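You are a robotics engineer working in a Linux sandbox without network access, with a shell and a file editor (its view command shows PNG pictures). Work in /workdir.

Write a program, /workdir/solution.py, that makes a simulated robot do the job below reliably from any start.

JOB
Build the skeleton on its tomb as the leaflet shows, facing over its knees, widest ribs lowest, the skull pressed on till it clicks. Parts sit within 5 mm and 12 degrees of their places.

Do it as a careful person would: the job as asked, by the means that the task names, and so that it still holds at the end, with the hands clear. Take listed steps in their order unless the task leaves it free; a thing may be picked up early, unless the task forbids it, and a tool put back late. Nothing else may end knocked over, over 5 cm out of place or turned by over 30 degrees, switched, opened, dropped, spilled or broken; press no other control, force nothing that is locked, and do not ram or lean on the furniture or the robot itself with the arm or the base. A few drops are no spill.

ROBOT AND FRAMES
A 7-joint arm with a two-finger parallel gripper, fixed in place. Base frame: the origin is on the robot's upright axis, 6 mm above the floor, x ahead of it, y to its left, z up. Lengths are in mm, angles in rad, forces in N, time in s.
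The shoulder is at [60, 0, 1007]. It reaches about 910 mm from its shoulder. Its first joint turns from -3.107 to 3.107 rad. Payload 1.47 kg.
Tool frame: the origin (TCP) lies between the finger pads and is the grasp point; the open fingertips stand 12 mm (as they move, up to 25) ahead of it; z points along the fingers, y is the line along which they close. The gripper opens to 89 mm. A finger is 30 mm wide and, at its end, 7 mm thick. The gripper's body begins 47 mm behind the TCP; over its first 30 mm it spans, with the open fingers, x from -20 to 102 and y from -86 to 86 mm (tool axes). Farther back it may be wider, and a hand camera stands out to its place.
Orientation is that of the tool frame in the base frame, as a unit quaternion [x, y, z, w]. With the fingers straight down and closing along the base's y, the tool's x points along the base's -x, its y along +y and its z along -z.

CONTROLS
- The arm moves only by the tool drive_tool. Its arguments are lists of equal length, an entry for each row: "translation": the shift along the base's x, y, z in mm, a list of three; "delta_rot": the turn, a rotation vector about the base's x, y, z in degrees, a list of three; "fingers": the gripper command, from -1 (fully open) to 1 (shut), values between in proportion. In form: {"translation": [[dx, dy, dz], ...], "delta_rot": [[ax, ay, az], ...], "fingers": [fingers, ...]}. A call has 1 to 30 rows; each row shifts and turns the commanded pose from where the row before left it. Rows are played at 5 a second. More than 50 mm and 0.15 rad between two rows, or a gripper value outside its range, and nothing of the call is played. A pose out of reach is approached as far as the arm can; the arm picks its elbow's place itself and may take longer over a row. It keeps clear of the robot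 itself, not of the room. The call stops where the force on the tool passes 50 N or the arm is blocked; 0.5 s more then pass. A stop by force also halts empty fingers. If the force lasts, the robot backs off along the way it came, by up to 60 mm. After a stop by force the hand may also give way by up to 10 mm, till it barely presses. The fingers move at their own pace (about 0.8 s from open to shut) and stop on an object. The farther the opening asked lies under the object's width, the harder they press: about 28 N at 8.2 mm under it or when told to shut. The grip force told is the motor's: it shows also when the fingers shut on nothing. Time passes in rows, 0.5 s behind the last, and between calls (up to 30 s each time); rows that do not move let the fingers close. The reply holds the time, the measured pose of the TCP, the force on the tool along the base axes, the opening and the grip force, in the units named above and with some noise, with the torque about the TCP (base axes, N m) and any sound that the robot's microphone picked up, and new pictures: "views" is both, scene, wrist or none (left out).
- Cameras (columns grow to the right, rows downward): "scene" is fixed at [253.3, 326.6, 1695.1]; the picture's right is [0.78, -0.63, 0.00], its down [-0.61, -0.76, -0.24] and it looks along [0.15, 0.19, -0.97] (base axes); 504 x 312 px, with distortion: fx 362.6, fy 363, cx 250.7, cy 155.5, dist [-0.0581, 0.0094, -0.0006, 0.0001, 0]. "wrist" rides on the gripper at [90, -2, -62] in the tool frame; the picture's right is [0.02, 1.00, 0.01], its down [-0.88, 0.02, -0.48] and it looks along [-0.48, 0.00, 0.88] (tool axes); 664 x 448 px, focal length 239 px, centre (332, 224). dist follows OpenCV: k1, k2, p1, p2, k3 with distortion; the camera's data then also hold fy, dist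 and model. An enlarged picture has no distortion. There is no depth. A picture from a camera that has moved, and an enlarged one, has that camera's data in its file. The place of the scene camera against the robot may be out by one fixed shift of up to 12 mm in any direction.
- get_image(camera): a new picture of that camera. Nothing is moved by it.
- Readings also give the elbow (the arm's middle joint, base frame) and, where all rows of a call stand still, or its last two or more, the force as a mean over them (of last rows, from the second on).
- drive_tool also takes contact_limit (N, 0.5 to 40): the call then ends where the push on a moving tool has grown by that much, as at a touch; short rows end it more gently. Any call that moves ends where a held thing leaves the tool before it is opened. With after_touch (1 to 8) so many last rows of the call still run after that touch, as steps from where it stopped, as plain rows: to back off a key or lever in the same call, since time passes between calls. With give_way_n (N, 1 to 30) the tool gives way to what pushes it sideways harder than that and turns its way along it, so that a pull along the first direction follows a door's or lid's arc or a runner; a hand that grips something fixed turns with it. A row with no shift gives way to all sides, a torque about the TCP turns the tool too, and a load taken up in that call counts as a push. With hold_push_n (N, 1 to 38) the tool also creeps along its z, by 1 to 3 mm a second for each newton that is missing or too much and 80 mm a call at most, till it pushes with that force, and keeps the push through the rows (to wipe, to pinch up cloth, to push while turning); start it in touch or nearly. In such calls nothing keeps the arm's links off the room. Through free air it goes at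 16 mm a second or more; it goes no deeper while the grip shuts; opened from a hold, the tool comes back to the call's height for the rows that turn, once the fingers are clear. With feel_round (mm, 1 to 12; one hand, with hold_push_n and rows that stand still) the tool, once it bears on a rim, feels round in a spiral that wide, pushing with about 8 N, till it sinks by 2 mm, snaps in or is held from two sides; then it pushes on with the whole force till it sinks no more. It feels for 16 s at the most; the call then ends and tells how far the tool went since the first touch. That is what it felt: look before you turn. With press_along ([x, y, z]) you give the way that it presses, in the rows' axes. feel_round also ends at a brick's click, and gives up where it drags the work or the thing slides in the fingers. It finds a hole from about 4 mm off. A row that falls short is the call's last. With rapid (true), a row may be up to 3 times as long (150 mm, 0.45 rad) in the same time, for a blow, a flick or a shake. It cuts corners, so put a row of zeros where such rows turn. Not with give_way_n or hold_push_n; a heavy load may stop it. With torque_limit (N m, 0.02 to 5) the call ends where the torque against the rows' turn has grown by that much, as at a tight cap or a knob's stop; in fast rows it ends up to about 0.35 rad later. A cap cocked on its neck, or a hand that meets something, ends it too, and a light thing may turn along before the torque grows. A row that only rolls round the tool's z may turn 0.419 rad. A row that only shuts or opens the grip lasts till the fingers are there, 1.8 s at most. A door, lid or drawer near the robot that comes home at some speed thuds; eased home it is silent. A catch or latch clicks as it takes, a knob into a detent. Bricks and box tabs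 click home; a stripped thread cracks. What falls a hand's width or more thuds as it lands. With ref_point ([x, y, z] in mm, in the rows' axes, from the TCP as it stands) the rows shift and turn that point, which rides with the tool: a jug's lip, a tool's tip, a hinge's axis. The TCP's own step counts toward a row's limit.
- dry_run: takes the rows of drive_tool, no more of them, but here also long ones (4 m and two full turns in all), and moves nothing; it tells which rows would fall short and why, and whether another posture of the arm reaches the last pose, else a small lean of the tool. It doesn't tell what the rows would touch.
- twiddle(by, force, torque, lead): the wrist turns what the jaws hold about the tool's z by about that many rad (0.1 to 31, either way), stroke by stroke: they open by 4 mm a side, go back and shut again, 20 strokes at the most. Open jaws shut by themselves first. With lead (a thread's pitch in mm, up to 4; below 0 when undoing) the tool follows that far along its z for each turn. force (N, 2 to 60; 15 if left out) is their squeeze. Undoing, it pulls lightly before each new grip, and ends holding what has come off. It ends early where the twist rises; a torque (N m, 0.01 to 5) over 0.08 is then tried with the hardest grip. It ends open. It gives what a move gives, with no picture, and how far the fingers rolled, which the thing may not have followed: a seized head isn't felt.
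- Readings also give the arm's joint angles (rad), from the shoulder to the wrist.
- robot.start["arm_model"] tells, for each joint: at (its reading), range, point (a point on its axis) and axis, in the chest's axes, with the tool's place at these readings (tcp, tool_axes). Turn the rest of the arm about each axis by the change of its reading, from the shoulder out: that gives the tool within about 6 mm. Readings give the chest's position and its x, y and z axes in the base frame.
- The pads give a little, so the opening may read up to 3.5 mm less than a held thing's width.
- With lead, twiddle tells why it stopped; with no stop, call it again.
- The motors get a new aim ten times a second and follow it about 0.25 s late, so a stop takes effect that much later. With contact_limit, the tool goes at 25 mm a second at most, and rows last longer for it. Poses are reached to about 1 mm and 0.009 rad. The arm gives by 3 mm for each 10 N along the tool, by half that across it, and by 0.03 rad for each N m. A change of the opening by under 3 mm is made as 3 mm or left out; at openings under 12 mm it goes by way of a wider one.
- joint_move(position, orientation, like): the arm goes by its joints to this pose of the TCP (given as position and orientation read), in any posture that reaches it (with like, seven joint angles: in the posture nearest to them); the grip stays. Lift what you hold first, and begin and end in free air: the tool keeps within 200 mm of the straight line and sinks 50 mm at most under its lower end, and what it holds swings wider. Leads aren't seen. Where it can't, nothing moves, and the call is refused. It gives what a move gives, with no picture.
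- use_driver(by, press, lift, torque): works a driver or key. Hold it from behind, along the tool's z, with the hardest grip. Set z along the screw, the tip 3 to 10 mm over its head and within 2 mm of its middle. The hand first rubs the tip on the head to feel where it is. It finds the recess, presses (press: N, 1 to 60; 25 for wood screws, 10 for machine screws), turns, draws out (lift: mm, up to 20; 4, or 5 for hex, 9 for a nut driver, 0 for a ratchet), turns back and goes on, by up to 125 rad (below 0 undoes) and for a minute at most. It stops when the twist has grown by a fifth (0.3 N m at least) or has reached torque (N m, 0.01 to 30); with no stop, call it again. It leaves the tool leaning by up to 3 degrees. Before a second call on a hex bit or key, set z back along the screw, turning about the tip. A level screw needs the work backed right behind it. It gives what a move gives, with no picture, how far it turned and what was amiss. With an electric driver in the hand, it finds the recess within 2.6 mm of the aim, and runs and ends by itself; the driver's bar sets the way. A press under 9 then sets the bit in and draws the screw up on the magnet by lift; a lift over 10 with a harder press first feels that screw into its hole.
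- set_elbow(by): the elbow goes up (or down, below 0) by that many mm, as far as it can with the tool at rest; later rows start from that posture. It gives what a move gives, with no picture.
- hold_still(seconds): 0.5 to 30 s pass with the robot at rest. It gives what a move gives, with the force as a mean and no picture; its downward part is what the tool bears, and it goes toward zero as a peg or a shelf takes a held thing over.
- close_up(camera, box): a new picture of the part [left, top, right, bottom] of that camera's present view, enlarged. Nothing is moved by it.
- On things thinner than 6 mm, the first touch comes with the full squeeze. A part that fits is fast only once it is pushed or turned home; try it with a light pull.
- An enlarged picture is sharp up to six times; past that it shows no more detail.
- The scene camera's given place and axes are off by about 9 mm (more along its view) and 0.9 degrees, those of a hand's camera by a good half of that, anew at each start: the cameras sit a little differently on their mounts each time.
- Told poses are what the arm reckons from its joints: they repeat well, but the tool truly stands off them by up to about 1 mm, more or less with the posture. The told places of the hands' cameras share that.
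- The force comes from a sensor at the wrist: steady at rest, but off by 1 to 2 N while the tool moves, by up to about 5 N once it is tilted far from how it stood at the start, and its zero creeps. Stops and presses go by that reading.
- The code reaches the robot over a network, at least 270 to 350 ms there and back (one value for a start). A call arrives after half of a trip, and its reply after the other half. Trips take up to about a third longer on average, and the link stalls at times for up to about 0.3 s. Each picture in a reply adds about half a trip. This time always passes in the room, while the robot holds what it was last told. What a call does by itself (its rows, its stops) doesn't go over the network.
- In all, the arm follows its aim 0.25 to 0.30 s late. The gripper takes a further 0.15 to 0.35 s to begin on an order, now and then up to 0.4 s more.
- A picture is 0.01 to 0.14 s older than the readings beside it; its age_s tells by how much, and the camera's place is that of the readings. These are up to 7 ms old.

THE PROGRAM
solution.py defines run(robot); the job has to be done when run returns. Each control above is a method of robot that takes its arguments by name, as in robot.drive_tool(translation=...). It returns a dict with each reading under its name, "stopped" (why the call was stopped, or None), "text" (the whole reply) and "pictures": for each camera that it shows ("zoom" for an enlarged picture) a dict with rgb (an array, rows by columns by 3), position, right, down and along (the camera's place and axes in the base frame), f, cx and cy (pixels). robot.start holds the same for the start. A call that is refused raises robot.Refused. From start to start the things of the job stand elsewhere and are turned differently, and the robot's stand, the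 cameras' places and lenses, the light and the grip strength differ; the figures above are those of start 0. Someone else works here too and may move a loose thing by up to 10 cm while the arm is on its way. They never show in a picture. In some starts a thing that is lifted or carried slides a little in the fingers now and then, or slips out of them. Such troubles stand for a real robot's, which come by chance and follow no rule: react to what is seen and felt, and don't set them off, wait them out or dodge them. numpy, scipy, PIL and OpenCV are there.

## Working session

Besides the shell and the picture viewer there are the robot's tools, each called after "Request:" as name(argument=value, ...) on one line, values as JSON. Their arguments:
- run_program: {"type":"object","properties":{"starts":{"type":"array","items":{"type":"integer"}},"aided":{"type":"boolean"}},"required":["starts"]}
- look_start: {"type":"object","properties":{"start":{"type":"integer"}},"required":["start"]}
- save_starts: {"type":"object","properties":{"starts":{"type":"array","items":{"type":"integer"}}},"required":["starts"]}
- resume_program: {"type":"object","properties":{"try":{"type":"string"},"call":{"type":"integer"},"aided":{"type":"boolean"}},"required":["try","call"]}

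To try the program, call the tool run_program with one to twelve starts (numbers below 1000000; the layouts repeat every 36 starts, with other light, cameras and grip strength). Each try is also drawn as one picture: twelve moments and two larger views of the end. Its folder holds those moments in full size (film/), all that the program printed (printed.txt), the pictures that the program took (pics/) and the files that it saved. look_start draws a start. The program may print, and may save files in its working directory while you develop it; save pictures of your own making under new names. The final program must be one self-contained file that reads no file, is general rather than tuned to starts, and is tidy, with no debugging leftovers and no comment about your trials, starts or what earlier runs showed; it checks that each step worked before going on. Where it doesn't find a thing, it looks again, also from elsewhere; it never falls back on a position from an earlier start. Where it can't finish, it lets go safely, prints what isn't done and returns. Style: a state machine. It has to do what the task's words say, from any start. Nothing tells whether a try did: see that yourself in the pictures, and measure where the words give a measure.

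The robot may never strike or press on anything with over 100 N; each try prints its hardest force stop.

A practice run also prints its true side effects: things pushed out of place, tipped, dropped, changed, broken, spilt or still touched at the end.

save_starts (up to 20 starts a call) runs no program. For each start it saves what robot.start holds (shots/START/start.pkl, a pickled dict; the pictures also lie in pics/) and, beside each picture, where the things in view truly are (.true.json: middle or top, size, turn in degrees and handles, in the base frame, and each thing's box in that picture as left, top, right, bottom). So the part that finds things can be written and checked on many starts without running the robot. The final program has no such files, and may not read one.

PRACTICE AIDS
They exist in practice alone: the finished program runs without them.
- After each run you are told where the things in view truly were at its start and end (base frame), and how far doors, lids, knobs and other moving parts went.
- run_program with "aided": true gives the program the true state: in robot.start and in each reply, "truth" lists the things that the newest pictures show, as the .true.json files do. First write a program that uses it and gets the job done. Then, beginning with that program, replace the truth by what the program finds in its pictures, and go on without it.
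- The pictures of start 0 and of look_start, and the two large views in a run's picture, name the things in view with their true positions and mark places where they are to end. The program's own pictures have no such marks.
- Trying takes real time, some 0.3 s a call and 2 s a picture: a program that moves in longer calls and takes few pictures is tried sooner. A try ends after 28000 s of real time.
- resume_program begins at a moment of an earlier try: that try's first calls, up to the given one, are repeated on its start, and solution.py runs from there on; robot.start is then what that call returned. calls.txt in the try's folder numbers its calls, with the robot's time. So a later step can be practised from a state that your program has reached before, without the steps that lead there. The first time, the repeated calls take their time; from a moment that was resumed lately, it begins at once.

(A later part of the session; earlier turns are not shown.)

Request:
run_program(starts=[215,217,218,219,220,221,222,223,224,225,226,227])

```text
start 215: the program ran to its end; ended at 854 s after 435 calls; force stops 0; side effects: none; picture: runs/060_start215/film.png
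truly, at the start (base frame, mm): stone tomb middle [424.0, 418.0, 835.0], turned -64.0 degrees; pelvis middle [201.0, 391.0, 757.0], turned 29.0 degrees; vertebra middle [509.0, 352.0, 753.0], turned 92.0 degrees; vertebra middle [283.0, 333.0, 753.0], turned 21.0 degrees; wide rib ring middle [386.0, 187.0, 754.0], turned 126.0 degrees; middle rib ring middle [435.0, 289.0, 754.0], turned -79.0 degrees; narrow rib ring middle [109.0, 551.0, 754.0], turned 33.0 degrees; shoulder bone middle [572.0, 314.0, 754.0], turned 34.0 degrees; skeleton leg middle [252.0, 494.0, 791.0], turned -26.0 degrees; skeleton arm middle [303.0, 554.0, 842.0], turned -26.0 degrees; skeleton leg middle [294.0, 473.0, 791.0], turned -26.0 degrees; skeleton arm middle [322.0, 593.0, 842.0], turned -26.0 degrees; skull middle [349.0, 281.0, 770.0], turned 51.0 degrees; limb holder middle [306.0, 552.0, 782.0], turned -26.0 degrees; pumpkin knob middle [221.0, 673.0, 761.0], turned 117.0 degrees
truly, at the end (base frame, mm): stone tomb middle [424.0, 418.0, 835.0], turned -64.0 degrees; pelvis middle [437.0, 424.0, 826.0], turned 117.0 degrees; vertebra middle [437.0, 424.0, 841.0], turned 115.0 degrees; vertebra middle [437.0, 424.0, 852.0], turned -64.0 degrees; wide rib ring middle [424.0, 418.0, 864.0], turned -64.0 degrees; middle rib ring middle [425.0, 418.0, 878.0], turned -64.0 degrees; narrow rib ring middle [426.0, 419.0, 892.0], turned -64.0 degrees; shoulder bone middle [437.0, 424.0, 906.0], turned -64.0 degrees; skeleton leg middle [373.0, 416.0, 791.0], turned -64.0 degrees; skeleton arm middle [413.0, 474.0, 937.0], turned 116.0 degrees; skeleton leg middle [391.0, 379.0, 791.0], turned -64.0 degrees; skeleton arm middle [461.0, 374.0, 937.0], turned -64.0 degrees; skull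 middle [434.0, 423.0, 936.0], turned -64.0 degrees; skeleton leaflet middle [538.0, 651.0, 886.0], turned -36.0 degrees
truly, parts that move: light switch rocker turns from -7 (shut) to 7 (open) degrees: 7 at the start, 7 to 7 on the way, 7 at the end
All bones are on the tomb and the skull has clicked.

start 217: the program ran to its end; ended at 1078 s after 525 calls; force stops 0; side effects: none; picture: runs/060_start217/film.png
truly, at the start (base frame, mm): stone tomb middle [257.0, 416.0, 831.0], turned -25.0 degrees; pelvis middle [435.0, 271.0, 746.0], turned 153.0 degrees; vertebra middle [447.0, 565.0, 741.0], turned -20.0 degrees; vertebra middle [234.0, 349.0, 741.0], turned 122.0 degrees; wide rib ring middle [539.0, 483.0, 743.0], turned -63.0 degrees; middle rib ring middle [471.0, 403.0, 743.0], turned 92.0 degrees; narrow rib ring middle [331.0, 322.0, 743.0], turned -84.0 degrees; shoulder bone middle [354.0, 515.0, 742.0], turned 61.0 degrees; skeleton leg middle [148.0, 626.0, 783.0], turned -46.0 degrees; skeleton arm middle [223.0, 668.0, 838.0], turned -46.0 degrees; skeleton leg middle [184.0, 589.0, 783.0], turned -46.0 degrees; skeleton arm middle [258.0, 701.0, 838.0], turned -46.0 degrees; skull middle [303.0, 544.0, 760.0], turned -134.0 degrees
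truly, at the end (base frame, mm): stone tomb middle [257.0, 416.0, 831.0], turned -25.0 degrees; pelvis middle [263.0, 429.0, 821.0], turned -25.0 degrees; vertebra middle [263.0, 429.0, 850.0], turned -25.0 degrees; vertebra middle [263.0, 429.0, 838.0], turned -116.0 degrees; wide rib ring middle [256.0, 416.0, 863.0], turned -25.0 degrees; middle rib ring middle [257.0, 416.0, 878.0], turned -25.0 degrees; narrow rib ring middle [258.0, 419.0, 893.0], turned -25.0 degrees; shoulder bone middle [263.0, 430.0, 908.0], turned -25.0 degrees; skeleton leg middle [214.0, 379.0, 783.0], turned -25.0 degrees; skeleton arm middle [317.0, 403.0, 943.0], turned -25.0 degrees; skeleton leg middle [255.0, 360.0, 783.0], turned -25.0 degrees; skeleton arm middle [208.0, 455.0, 943.0], turned 155.0 degrees; skull middle [262.0, 426.0, 941.0], turned -25.0 degrees; skeleton leaflet middle [514.0, 736.0, 862.0], turned -45.0 degrees; limb holder middle [226.0, 665.0, 773.0], turned -46.0 degrees
GRIP: the fingers did not close on the vertebra
All bones are on the tomb and the skull has clicked.

start 218: the program ran to its end; ended at 1631 s after 799 calls; force stops 0; side effects: none; picture: runs/060_start218/film.png
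truly, at the start (base frame, mm): stone tomb middle [643.0, 305.0, 822.0], turned 115.0 degrees; pelvis middle [322.0, 293.0, 740.0], turned -85.0 degrees; vertebra middle [378.0, 208.0, 736.0], turned -139.0 degrees; vertebra middle [484.0, 290.0, 736.0], turned 13.0 degrees; wide rib ring middle [481.0, 104.0, 737.0], turned -108.0 degrees; middle rib ring middle [553.0, 173.0, 737.0], turned 52.0 degrees; narrow rib ring middle [423.0, 180.0, 737.0], turned 141.0 degrees; shoulder bone middle [706.0, 233.0, 737.0], turned -156.0 degrees; skeleton leg middle [307.0, 410.0, 776.0], turned -31.0 degrees; skeleton arm middle [365.0, 468.0, 829.0], turned -31.0 degrees; skeleton leg middle [349.0, 385.0, 776.0], turned -31.0 degrees; skeleton arm middle [388.0, 507.0, 829.0], turned -31.0 degrees; skull middle [411.0, 334.0, 754.0], turned -155.0 degrees
truly, at the end (base frame, mm): stone tomb middle [633.0, 295.0, 822.0], turned 107.0 degrees; pelvis middle [619.0, 291.0, 813.0], turned 107.0 degrees; vertebra middle [619.0, 291.0, 829.0], turned 17.0 degrees; vertebra middle [619.0, 290.0, 840.0], turned 16.0 degrees; wide rib ring middle [633.0, 295.0, 853.0], turned 106.0 degrees; middle rib ring middle [631.0, 294.0, 867.0], turned 107.0 degrees; narrow rib ring middle [630.0, 294.0, 882.0], turned 107.0 degrees; shoulder bone middle [619.0, 291.0, 896.0], turned -73.0 degrees; skeleton leg middle [673.0, 330.0, 776.0], turned 107.0 degrees; skeleton arm middle [636.0, 236.0, 929.0], turned -73.0 degrees; skeleton leg middle [685.0, 288.0, 776.0], turned 107.0 degrees; skeleton arm middle [602.0, 346.0, 929.0], turned 107.0 degrees; skull middle [622.0, 292.0, 927.0], turned 107.0 degrees
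ADAPT: the leg has slid too far in the fingers
INSERT: the leg is not seen well in the fingers
All bones are on the tomb and the skull has clicked.

start 219: the program ran to its end; ended at 877 s after 437 calls; force stops 0; side effects: none; picture: runs/060_start219/film.png
truly, at the start (base frame, mm): stone tomb middle [284.0, 417.0, 825.0], turned -58.0 degrees; pelvis middle [408.0, 513.0, 746.0], turned -96.0 degrees; vertebra middle [477.0, 409.0, 742.0], turned -109.0 degrees; vertebra middle [299.0, 252.0, 742.0], turned 137.0 degrees; wide rib ring middle [528.0, 339.0, 743.0], turned 163.0 degrees; middle rib ring middle [359.0, 538.0, 743.0], turned 35.0 degrees; narrow rib ring middle [180.0, 327.0, 743.0], turned 127.0 degrees; shoulder bone middle [399.0, 283.0, 743.0], turned 172.0 degrees; skeleton leg middle [189.0, 527.0, 781.0], turned -34.0 degrees; skeleton arm middle [249.0, 580.0, 831.0], turned -34.0 degrees; skeleton leg middle [229.0, 501.0, 781.0], turned -34.0 degrees; skeleton arm middle [273.0, 616.0, 831.0], turned -34.0 degrees; skull middle [138.0, 437.0, 759.0], turned -166.0 degrees
truly, at the end (base frame, mm): stone tomb middle [284.0, 417.0, 825.0], turned -58.0 degrees; pelvis middle [297.0, 424.0, 816.0], turned -59.0 degrees; vertebra middle [297.0, 424.0, 831.0], turned 123.0 degrees; vertebra middle [296.0, 424.0, 842.0], turned 30.0 degrees; wide rib ring middle [284.0, 417.0, 854.0], turned -58.0 degrees; middle rib ring middle [285.0, 418.0, 868.0], turned -58.0 degrees; narrow rib ring middle [286.0, 418.0, 882.0], turned -58.0 degrees; shoulder bone middle [297.0, 424.0, 896.0], turned 122.0 degrees; skeleton leg middle [255.0, 375.0, 781.0], turned -58.0 degrees; skeleton arm middle [267.0, 471.0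, 928.0], turned 122.0 degrees; skeleton leg middle [233.0, 410.0, 781.0], turned -58.0 degrees; skeleton arm middle [326.0, 377.0, 928.0], turned -58.0 degrees; skull middle [294.0, 423.0, 926.0], turned -58.0 degrees; skeleton leaflet middle [520.0, 619.0, 878.0], turned -41.0 degrees; limb holder middle [251.0, 578.0, 771.0], turned -34.0 degrees; lantern roof middle [226.0, 793.0, 765.0], turned -42.0 degrees
All bones are on the tomb and the skull has clicked.

start 220: the program ran to its end; ended at 1054 s after 504 calls; force stops 0; side effects: none; picture: runs/060_start220/film.png
truly, at the start (base frame, mm): stone tomb middle [538.0, 410.0, 825.0], turned -133.0 degrees; pelvis middle [430.0, 385.0, 742.0], turned 145.0 degrees; vertebra middle [668.0, 336.0, 737.0], turned -43.0 degrees; vertebra middle [440.0, 516.0, 737.0], turned -163.0 degrees; wide rib ring middle [384.0, 321.0, 739.0], turned 132.0 degrees; middle rib ring middle [439.0, 216.0, 739.0], turned -120.0 degrees; narrow rib ring middle [274.0, 495.0, 739.0], turned 106.0 degrees; shoulder bone middle [474.0, 295.0, 739.0], turned -49.0 degrees; skeleton leg middle [336.0, 574.0, 778.0], turned -52.0 degrees; skeleton arm middle [413.0, 607.0, 832.0], turned -52.0 degrees; skeleton leg middle [367.0, 534.0, 778.0], turned -52.0 degrees; skeleton arm middle [449.0, 636.0, 832.0], turned -52.0 degrees; skull middle [221.0, 596.0, 756.0], turned 143.0 degrees; limb holder middle [415.0, 604.0, 768.0], turned -52.0 degrees
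truly, at the end (base frame, mm): stone tomb middle [538.0, 410.0, 825.0], turned -133.0 degrees; pelvis middle [549.0, 400.0, 816.0], turned -133.0 degrees; vertebra middle [549.0, 400.0, 832.0], turned 138.0 degrees; vertebra middle [549.0, 399.0, 843.0], turned -44.0 degrees; wide rib ring middle [539.0, 410.0, 856.0], turned -133.0 degrees; middle rib ring middle [539.0, 409.0, 871.0], turned -133.0 degrees; narrow rib ring middle [541.0, 408.0, 885.0], turned -133.0 degrees; shoulder bone middle [549.0, 400.0, 900.0], turned -133.0 degrees; skeleton leg middle [517.0, 460.0, 779.0], turned -133.0 degrees; skeleton arm middle [589.0, 442.0, 933.0], turned 47.0 degrees; skeleton leg middle [487.0, 428.0, 779.0], turned -133.0 degrees; skeleton arm middle [508.0, 357.0, 933.0], turned -133.0 degrees; skull middle [547.0, 402.0, 932.0], turned -134.0 degrees; skeleton leaflet middle [705.0, 638.0, 872.0], turned -41.0 degrees
CARRY: the bone has slipped out
All bones are on the tomb and the skull has clicked.

start 221: the program ran to its end; ended at 883 s after 433 calls; force stops 0; side effects: none; picture: runs/060_start221/film.png
truly, at the start (base frame, mm): stone tomb middle [510.0, 379.0, 829.0], turned 101.0 degrees; pelvis middle [272.0, 305.0, 750.0], turned 58.0 degrees; vertebra middle [466.0, 214.0, 746.0], turned -34.0 degrees; vertebra middle [464.0, 498.0, 746.0], turned 94.0 degrees; wide rib ring middle [186.0, 595.0, 747.0], turned 150.0 degrees; middle rib ring middle [310.0, 242.0, 747.0], turned -44.0 degrees; narrow rib ring middle [537.0, 271.0, 747.0], turned 5.0 degrees; shoulder bone middle [349.0, 323.0, 747.0], turned -35.0 degrees; skeleton leg middle [240.0, 464.0, 785.0], turned -38.0 degrees; skeleton arm middle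 [303.0, 512.0, 836.0], turned -38.0 degrees; skeleton leg middle [277.0, 435.0, 785.0], turned -38.0 degrees; skeleton arm middle [331.0, 547.0, 836.0], turned -38.0 degrees; skull middle [161.0, 437.0, 763.0], turned -74.0 degrees; limb holder middle [306.0, 510.0, 775.0], turned -38.0 degrees; pumpkin knob middle [287.0, 629.0, 755.0], turned 170.0 degrees; skeleton leaflet middle [589.0, 596.0, 883.0], turned -49.0 degrees
truly, at the end (base frame, mm): stone tomb middle [510.0, 379.0, 829.0], turned 101.0 degrees; pelvis middle [496.0, 376.0, 820.0], turned -79.0 degrees; vertebra middle [496.0, 376.0, 836.0], turned 101.0 degrees; vertebra middle [496.0, 376.0, 846.0], turned -169.0 degrees; wide rib ring middle [510.0, 378.0, 859.0], turned 101.0 degrees; middle rib ring middle [509.0, 379.0, 873.0], turned 100.0 degrees; narrow rib ring middle [507.0, 378.0, 887.0], turned 100.0 degrees; shoulder bone middle [496.0, 376.0, 900.0], turned -79.0 degrees; skeleton leg middle [552.0, 408.0, 785.0], turned 101.0 degrees; skeleton arm middle [507.0, 321.0, 933.0], turned -79.0 degrees; skeleton leg middle [560.0, 367.0, 785.0], turned 101.0 degrees; skeleton arm middle [486.0, 431.0, 933.0], turned 101.0 degrees; skull middle [499.0, 377.0, 931.0], turned 101.0 degrees; skeleton leaflet middle [589.0, 596.0, 883.0], turned -49.0 degrees
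All bones are on the tomb and the skull has clicked.

start 222: the program ran to its end; ended at 977 s after 492 calls; force stops 0; side effects: none; picture: runs/060_start222/film.png
truly, at the start (base frame, mm): stone tomb middle [436.0, 419.0, 842.0], turned -63.0 degrees; pelvis middle [534.0, 498.0, 760.0], turned 60.0 degrees; vertebra middle [361.0, 341.0, 755.0], turned 16.0 degrees; vertebra middle [420.0, 114.0, 755.0], turned 130.0 degrees; wide rib ring middle [496.0, 241.0, 757.0], turned -6.0 degrees; middle rib ring middle [417.0, 185.0, 757.0], turned 160.0 degrees; narrow rib ring middle [397.0, 267.0, 757.0], turned 169.0 degrees; shoulder bone middle [647.0, 311.0, 756.0], turned -8.0 degrees; skeleton leg middle [302.0, 569.0, 796.0], turned -71.0 degrees; skeleton arm middle [384.0, 576.0, 849.0], turned -71.0 degrees; skeleton leg middle [318.0, 522.0, 796.0], turned -71.0 degrees; skeleton arm middle [427.0, 591.0, 849.0], turned -71.0 degrees; skull middle [255.0, 418.0, 773.0], turned -162.0 degrees
truly, at the end (base frame, mm): stone tomb middle [436.0, 419.0, 842.0], turned -63.0 degrees; pelvis middle [449.0, 425.0, 833.0], turned -63.0 degrees; vertebra middle [449.0, 426.0, 860.0], turned -153.0 degrees; vertebra middle [449.0, 426.0, 849.0], turned 27.0 degrees; wide rib ring middle [436.0, 419.0, 873.0], turned -63.0 degrees; middle rib ring middle [437.0, 420.0, 888.0], turned -63.0 degrees; narrow rib ring middle [438.0, 420.0, 902.0], turned -63.0 degrees; shoulder bone middle [449.0, 425.0, 916.0], turned -63.0 degrees; skeleton leg middle [382.0, 417.0, 796.0], turned -63.0 degrees; skeleton arm middle [422.0, 477.0, 950.0], turned 117.0 degrees; skeleton leg middle [402.0, 378.0, 796.0], turned -63.0 degrees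; skeleton arm middle [475.0, 373.0, 950.0], turned -63.0 degrees; skull middle [446.0, 424.0, 948.0], turned -63.0 degrees; skeleton leaflet middle [715.0, 550.0, 876.0], turned -52.0 degrees; limb holder middle [384.0, 571.0, 786.0], turned -71.0 degrees
CARRY: the bone has slipped out
All bones are on the tomb and the skull has clicked.

start 223: the program ran to its end; ended at 1081 s after 512 calls; force stops 0; side effects: none; picture: runs/060_start223/film.png
truly, at the start (base frame, mm): stone tomb middle [264.0, 398.0, 836.0], turned 102.0 degrees; pelvis middle [424.0, 355.0, 751.0], turned 8.0 degrees; vertebra middle [233.0, 668.0, 746.0], turned -66.0 degrees; vertebra middle [496.0, 426.0, 746.0], turned 15.0 degrees; wide rib ring middle [265.0, 284.0, 748.0], turned -104.0 degrees; middle rib ring middle [80.0, 573.0, 748.0], turned 118.0 degrees; narrow rib ring middle [424.0, 222.0, 748.0], turned 93.0 degrees; shoulder bone middle [169.0, 337.0, 747.0], turned -28.0 degrees; skeleton leg middle [140.0, 515.0, 788.0], turned -43.0 degrees; skeleton arm middle [212.0, 561.0, 842.0], turned -43.0 degrees; skeleton leg middle [178.0, 480.0, 788.0], turned -43.0 degrees; skeleton arm middle [243.0, 596.0, 842.0], turned -43.0 degrees; skull middle [350.0, 567.0, 765.0], turned -12.0 degrees; limb holder middle [214.0, 558.0, 778.0], turned -43.0 degrees; pumpkin knob middle [142.0, 639.0, 754.0], turned 127.0 degrees; battery candle middle [113.0, 727.0, 774.0], turned 130.0 degrees
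truly, at the end (base frame, mm): stone tomb middle [264.0, 398.0, 836.0], turned 102.0 degrees; pelvis middle [249.0, 395.0, 826.0], turned 103.0 degrees; vertebra middle [250.0, 395.0, 854.0], turned 10.0 degrees; vertebra middle [250.0, 395.0, 842.0], turned 9.0 degrees; wide rib ring middle [265.0, 398.0, 867.0], turned 102.0 degrees; middle rib ring middle [263.0, 398.0, 882.0], turned 102.0 degrees; narrow rib ring middle [262.0, 398.0, 897.0], turned 102.0 degrees; shoulder bone middle [249.0, 395.0, 911.0], turned -77.0 degrees; skeleton leg middle [318.0, 387.0, 788.0], turned 102.0 degrees; skeleton arm middle [237.0, 454.0, 946.0], turned 103.0 degrees; skeleton leg middle [308.0, 431.0, 788.0], turned 102.0 degrees; skeleton arm middle [263.0, 337.0, 946.0], turned -77.0 degrees; skull middle [253.0, 396.0, 944.0], turned 103.0 degrees; skeleton leaflet middle [531.0, 634.0, 875.0], turned -39.0 degrees; limb holder middle [215.0, 558.0, 778.0], turned -43.0 degrees
GRIP: the fingers did not close on the narrow rib ring
All bones are on the tomb and the skull has clicked.

start 224: the program ran to its end; ended at 1096 s after 544 calls; force stops 0; side effects: none; picture: runs/060_start224/film.png
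truly, at the start (base frame, mm): stone tomb middle [351.0, 459.0, 834.0], turned -135.0 degrees; pelvis middle [432.0, 181.0, 758.0], turned 113.0 degrees; vertebra middle [476.0, 225.0, 754.0], turned 11.0 degrees; vertebra middle [447.0, 245.0, 754.0], turned -65.0 degrees; wide rib ring middle [314.0, 246.0, 755.0], turned 67.0 degrees; middle rib ring middle [403.0, 318.0, 755.0], turned -14.0 degrees; narrow rib ring middle [186.0, 410.0, 755.0], turned -136.0 degrees; shoulder bone middle [501.0, 413.0, 755.0], turned 55.0 degrees; skeleton leg middle [237.0, 524.0, 791.0], turned -20.0 degrees; skeleton arm middle [280.0, 587.0, 840.0], turned -20.0 degrees; skeleton leg middle [280.0, 509.0, 791.0], turned -20.0 degrees; skeleton arm middle [295.0, 627.0, 840.0], turned -20.0 degrees; skull middle [98.0, 565.0, 771.0], turned -17.0 degrees; limb holder middle [284.0, 586.0, 782.0], turned -20.0 degrees; skeleton leaflet middle [585.0, 642.0, 877.0], turned -35.0 degrees
truly, at the end (base frame, mm): stone tomb middle [371.0, 438.0, 834.0], turned -134.0 degrees; pelvis middle [381.0, 429.0, 825.0], turned -134.0 degrees; vertebra middle [381.0, 428.0, 840.0], turned 136.0 degrees; wide rib ring middle [371.0, 438.0, 862.0], turned -134.0 degrees; middle rib ring middle [372.0, 437.0, 876.0], turned -134.0 degrees; narrow rib ring middle [373.0, 436.0, 889.0], turned -134.0 degrees; shoulder bone middle [381.0, 428.0, 902.0], turned 46.0 degrees; skeleton leg middle [353.0, 484.0, 792.0], turned -134.0 degrees; skeleton arm middle [344.0, 390.0, 933.0], turned -134.0 degrees; skeleton leg middle [325.0, 455.0, 792.0], turned -134.0 degrees; skeleton arm middle [418.0, 467.0, 933.0], turned 46.0 degrees; skull middle [379.0, 430.0, 932.0], turned -136.0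 degrees; battery candle middle [143.0, 720.0, 783.0], turned 90.0 degrees; pumpkin knob middle [213.0, 635.0, 763.0], turned 122.0 degrees; limb holder middle [284.0, 586.0, 782.0], turned -20.0 degrees; lantern roof middle [254.0, 776.0, 779.0], turned -58.0 degrees
APPROACH: the wide rib ring is no longer as it was
All bones are on the tomb and the skull has clicked.

start 225: the program ran to its end; ended at 874 s after 427 calls; force stops 0; side effects: none; picture: runs/060_start225/film.png
truly, at the start (base frame, mm): stone tomb middle [325.0, 357.0, 818.0], turned -91.0 degrees; pelvis middle [387.0, 505.0, 745.0], turned -121.0 degrees; vertebra middle [429.0, 502.0, 740.0], turned -73.0 degrees; vertebra middle [192.0, 309.0, 740.0], turned -137.0 degrees; wide rib ring middle [508.0, 264.0, 742.0], turned -22.0 degrees; middle rib ring middle [371.0, 237.0, 742.0], turned 147.0 degrees; narrow rib ring middle [392.0, 161.0, 742.0], turned -57.0 degrees; shoulder bone middle [491.0, 375.0, 741.0], turned -105.0 degrees; skeleton leg middle [158.0, 459.0, 777.0], turned -56.0 degrees; skeleton arm middle [228.0, 483.0, 824.0], turned -56.0 degrees; skeleton leg middle [183.0, 422.0, 777.0], turned -56.0 degrees; skeleton arm middle [262.0, 506.0, 824.0], turned -56.0 degrees; skull middle [269.0, 592.0, 757.0], turned 158.0 degrees; limb holder middle [230.0, 480.0, 768.0], turned -56.0 degrees; pumpkin knob middle [165.0, 645.0, 749.0], turned 148.0 degrees; battery candle middle [117.0, 773.0, 769.0], turned 140.0 degrees
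truly, at the end (base frame, mm): stone tomb middle [326.0, 357.0, 818.0], turned -90.0 degrees; pelvis middle [338.0, 358.0, 810.0], turned 88.0 degrees; vertebra middle [338.0, 358.0, 824.0], turned 88.0 degrees; vertebra middle [339.0, 358.0, 834.0], turned 90.0 degrees; wide rib ring middle [326.0, 357.0, 845.0], turned -90.0 degrees; middle rib ring middle [327.0, 358.0, 858.0], turned -90.0 degrees; narrow rib ring middle [328.0, 357.0, 871.0], turned -90.0 degrees; shoulder bone middle [339.0, 357.0, 884.0], turned 90.0 degrees; skeleton leg middle [282.0, 377.0, 777.0], turned -90.0 degrees; skeleton arm middle [339.0, 409.0, 914.0], turned 90.0 degrees; skeleton leg middle [282.0, 338.0, 777.0], turned -90.0 degrees; skeleton arm middle [338.0, 305.0, 914.0], turned -90.0 degrees; skull middle [336.0, 357.0, 913.0], turned -91.0 degrees; limb holder middle [230.0, 480.0, 768.0], turned -56.0 degrees; pumpkin knob middle [165.0, 645.0, 749.0], turned 148.0 degrees
All bones are on the tomb and the skull has clicked.

start 226: the program ran to its end; ended at 1111 s after 559 calls; force stops 0; side effects: none; picture: runs/060_start226/film.png
truly, at the start (base frame, mm): stone tomb middle [367.0, 444.0, 837.0], turned -137.0 degrees; pelvis middle [247.0, 347.0, 751.0], turned 22.0 degrees; vertebra middle [462.0, 414.0, 746.0], turned 123.0 degrees; vertebra middle [135.0, 384.0, 746.0], turned 123.0 degrees; wide rib ring middle [335.0, 255.0, 748.0], turned 81.0 degrees; middle rib ring middle [472.0, 302.0, 748.0], turned 135.0 degrees; narrow rib ring middle [485.0, 469.0, 748.0], turned 43.0 degrees; shoulder bone middle [442.0, 216.0, 747.0], turned -8.0 degrees; skeleton leg middle [245.0, 511.0, 788.0], turned -39.0 degrees; skeleton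 arm middle [314.0, 562.0, 844.0], turned -39.0 degrees; skeleton leg middle [285.0, 478.0, 788.0], turned -39.0 degrees; skeleton arm middle [344.0, 599.0, 844.0], turned -39.0 degrees; skull middle [94.0, 542.0, 765.0], turned 16.0 degrees
truly, at the end (base frame, mm): stone tomb middle [383.0, 410.0, 837.0], turned -110.0 degrees; pelvis middle [397.0, 405.0, 827.0], turned -110.0 degrees; vertebra middle [397.0, 404.0, 843.0], turned 160.0 degrees; wide rib ring middle [383.0, 410.0, 869.0], turned -110.0 degrees; middle rib ring middle [384.0, 409.0, 884.0], turned -110.0 degrees; narrow rib ring middle [386.0, 409.0, 899.0], turned -110.0 degrees; shoulder bone middle [397.0, 404.0, 914.0], turned 70.0 degrees; skeleton leg middle [327.0, 405.0, 788.0], turned -110.0 degrees; skeleton arm middle [376.0, 347.0, 948.0], turned -110.0 degrees; skeleton leg middle [342.0, 448.0, 788.0], turned -110.0 degrees; skeleton arm middle [418.0, 461.0, 948.0], turned 70.0 degrees; skull middle [394.0, 406.0, 947.0], turned -110.0 degrees; limb holder middle [317.0, 559.0, 778.0], turned -39.0 degrees; pumpkin knob middle [154.0, 628.0, 755.0], turned 107.0 degrees; battery candle middle [131.0, 733.0, 776.0], turned -180.0 degrees
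APPROACH: the pelvis is no longer as it was
All bones are on the tomb and the skull has clicked.

start 227: the program ran to its end; ended at 1177 s after 556 calls; force stops 0; side effects: none; picture: runs/060_start227/film.png
truly, at the start (base frame, mm): stone tomb middle [434.0, 389.0, 833.0], turned -57.0 degrees; pelvis middle [168.0, 430.0, 750.0], turned 162.0 degrees; vertebra middle [249.0, 560.0, 745.0], turned -34.0 degrees; vertebra middle [407.0, 219.0, 745.0], turned -96.0 degrees; wide rib ring middle [321.0, 314.0, 747.0], turned -20.0 degrees; middle rib ring middle [465.0, 281.0, 747.0], turned -97.0 degrees; narrow rib ring middle [637.0, 329.0, 747.0], turned 57.0 degrees; shoulder bone middle [464.0, 523.0, 746.0], turned -144.0 degrees; skeleton leg middle [279.0, 490.0, 786.0], turned -48.0 degrees; skeleton arm middle [352.0, 528.0, 839.0], turned -48.0 degrees; skeleton leg middle [313.0, 453.0, 786.0], turned -48.0 degrees; skeleton arm middle [386.0, 559.0, 839.0], turned -48.0 degrees; skull middle [523.0, 302.0, 763.0], turned 157.0 degrees
truly, at the end (base frame, mm): stone tomb middle [434.0, 389.0, 833.0], turned -57.0 degrees; pelvis middle [447.0, 397.0, 823.0], turned -57.0 degrees; vertebra middle [447.0, 397.0, 839.0], turned -147.0 degrees; vertebra middle [446.0, 397.0, 850.0], turned 33.0 degrees; wide rib ring middle [434.0, 389.0, 863.0], turned -58.0 degrees; middle rib ring middle [435.0, 390.0, 878.0], turned -58.0 degrees; narrow rib ring middle [437.0, 391.0, 892.0], turned -58.0 degrees; shoulder bone middle [447.0, 397.0, 907.0], turned 123.0 degrees; skeleton leg middle [381.0, 381.0, 786.0], turned -57.0 degrees; skeleton arm middle [478.0, 348.0, 940.0], turned -57.0 degrees; skeleton leg middle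 [405.0, 345.0, 786.0], turned -57.0 degrees; skeleton arm middle [415.0, 446.0, 940.0], turned 123.0 degrees; skull middle [444.0, 396.0, 939.0], turned -58.0 degrees; limb holder middle [354.0, 525.0, 776.0], turned -48.0 degrees; pumpkin knob middle [274.0, 636.0, 754.0], turned 174.0 degrees; battery candle middle [161.0, 671.0, 776.0], turned 138.0 degrees
CARRY: the bone has slipped out
CARRY: the bone has slipped out
All bones are on the tomb and the skull has clicked.
```

```bash
cd /workdir && md5sum solution.py && wc -l solution.py && python3 -c "import ast;ast.parse(open('solution.py').read());print('parses')" && grep -nE "open\(|imwrite|np\.load|np\.save|pickle|truth" solution.py | head; ls runs | tail -14; ls runs/060_start227
```

```text
e6d04c045077a5c2da44a097e5035658  solution.py
2415 solution.py
parses
059_start213
059_start214
060_start215
060_start217
060_start218
060_start219
060_start220
060_start221
060_start222
060_start223
060_start224
060_start225
060_start226
060_start227
calls.txt
film
film.png
pics
printed.txt
solution.py
```

View /workdir/runs/060_start227/film.png

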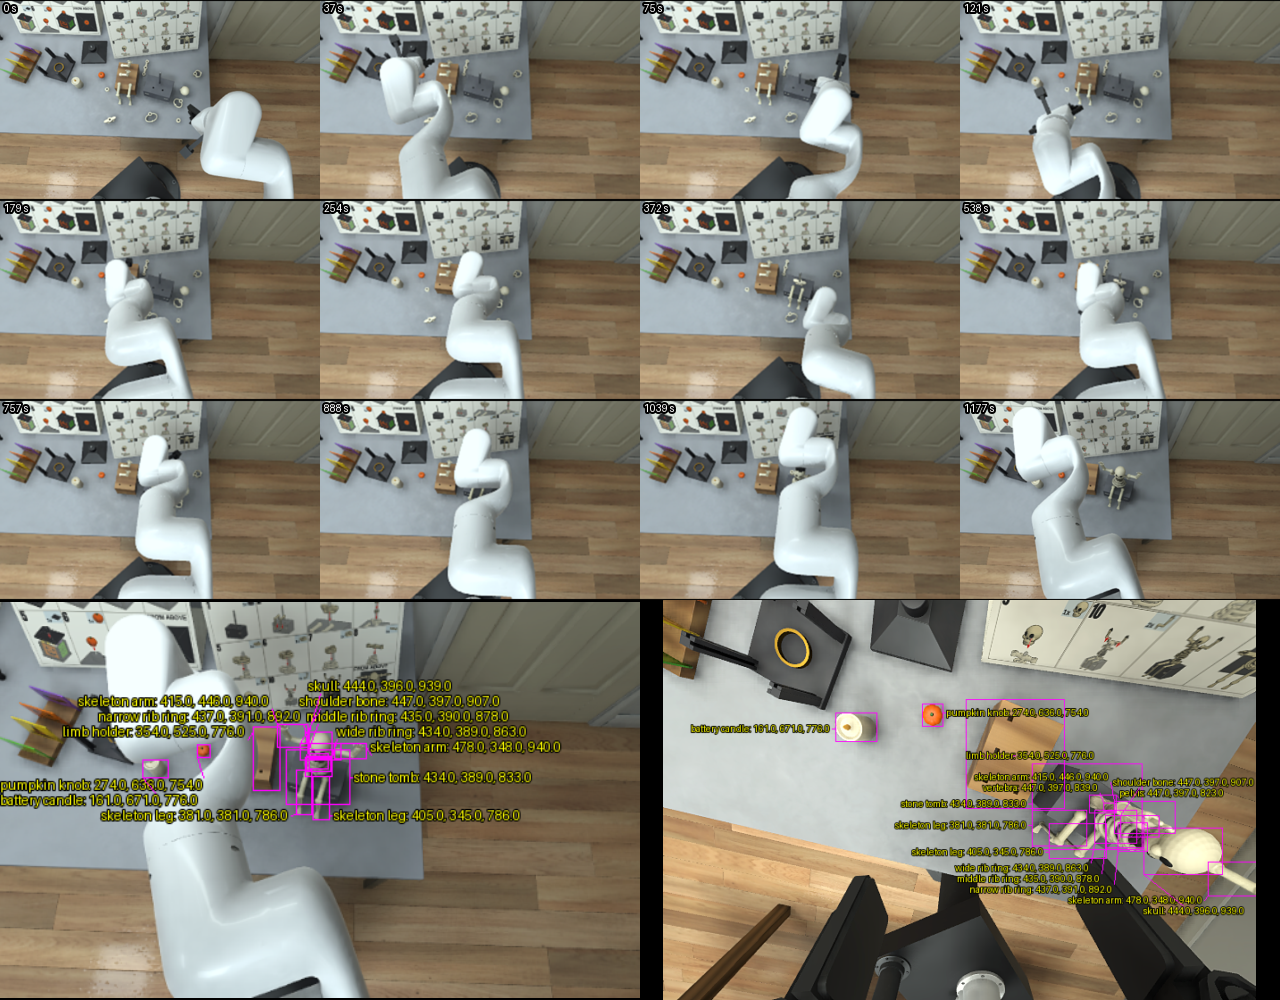

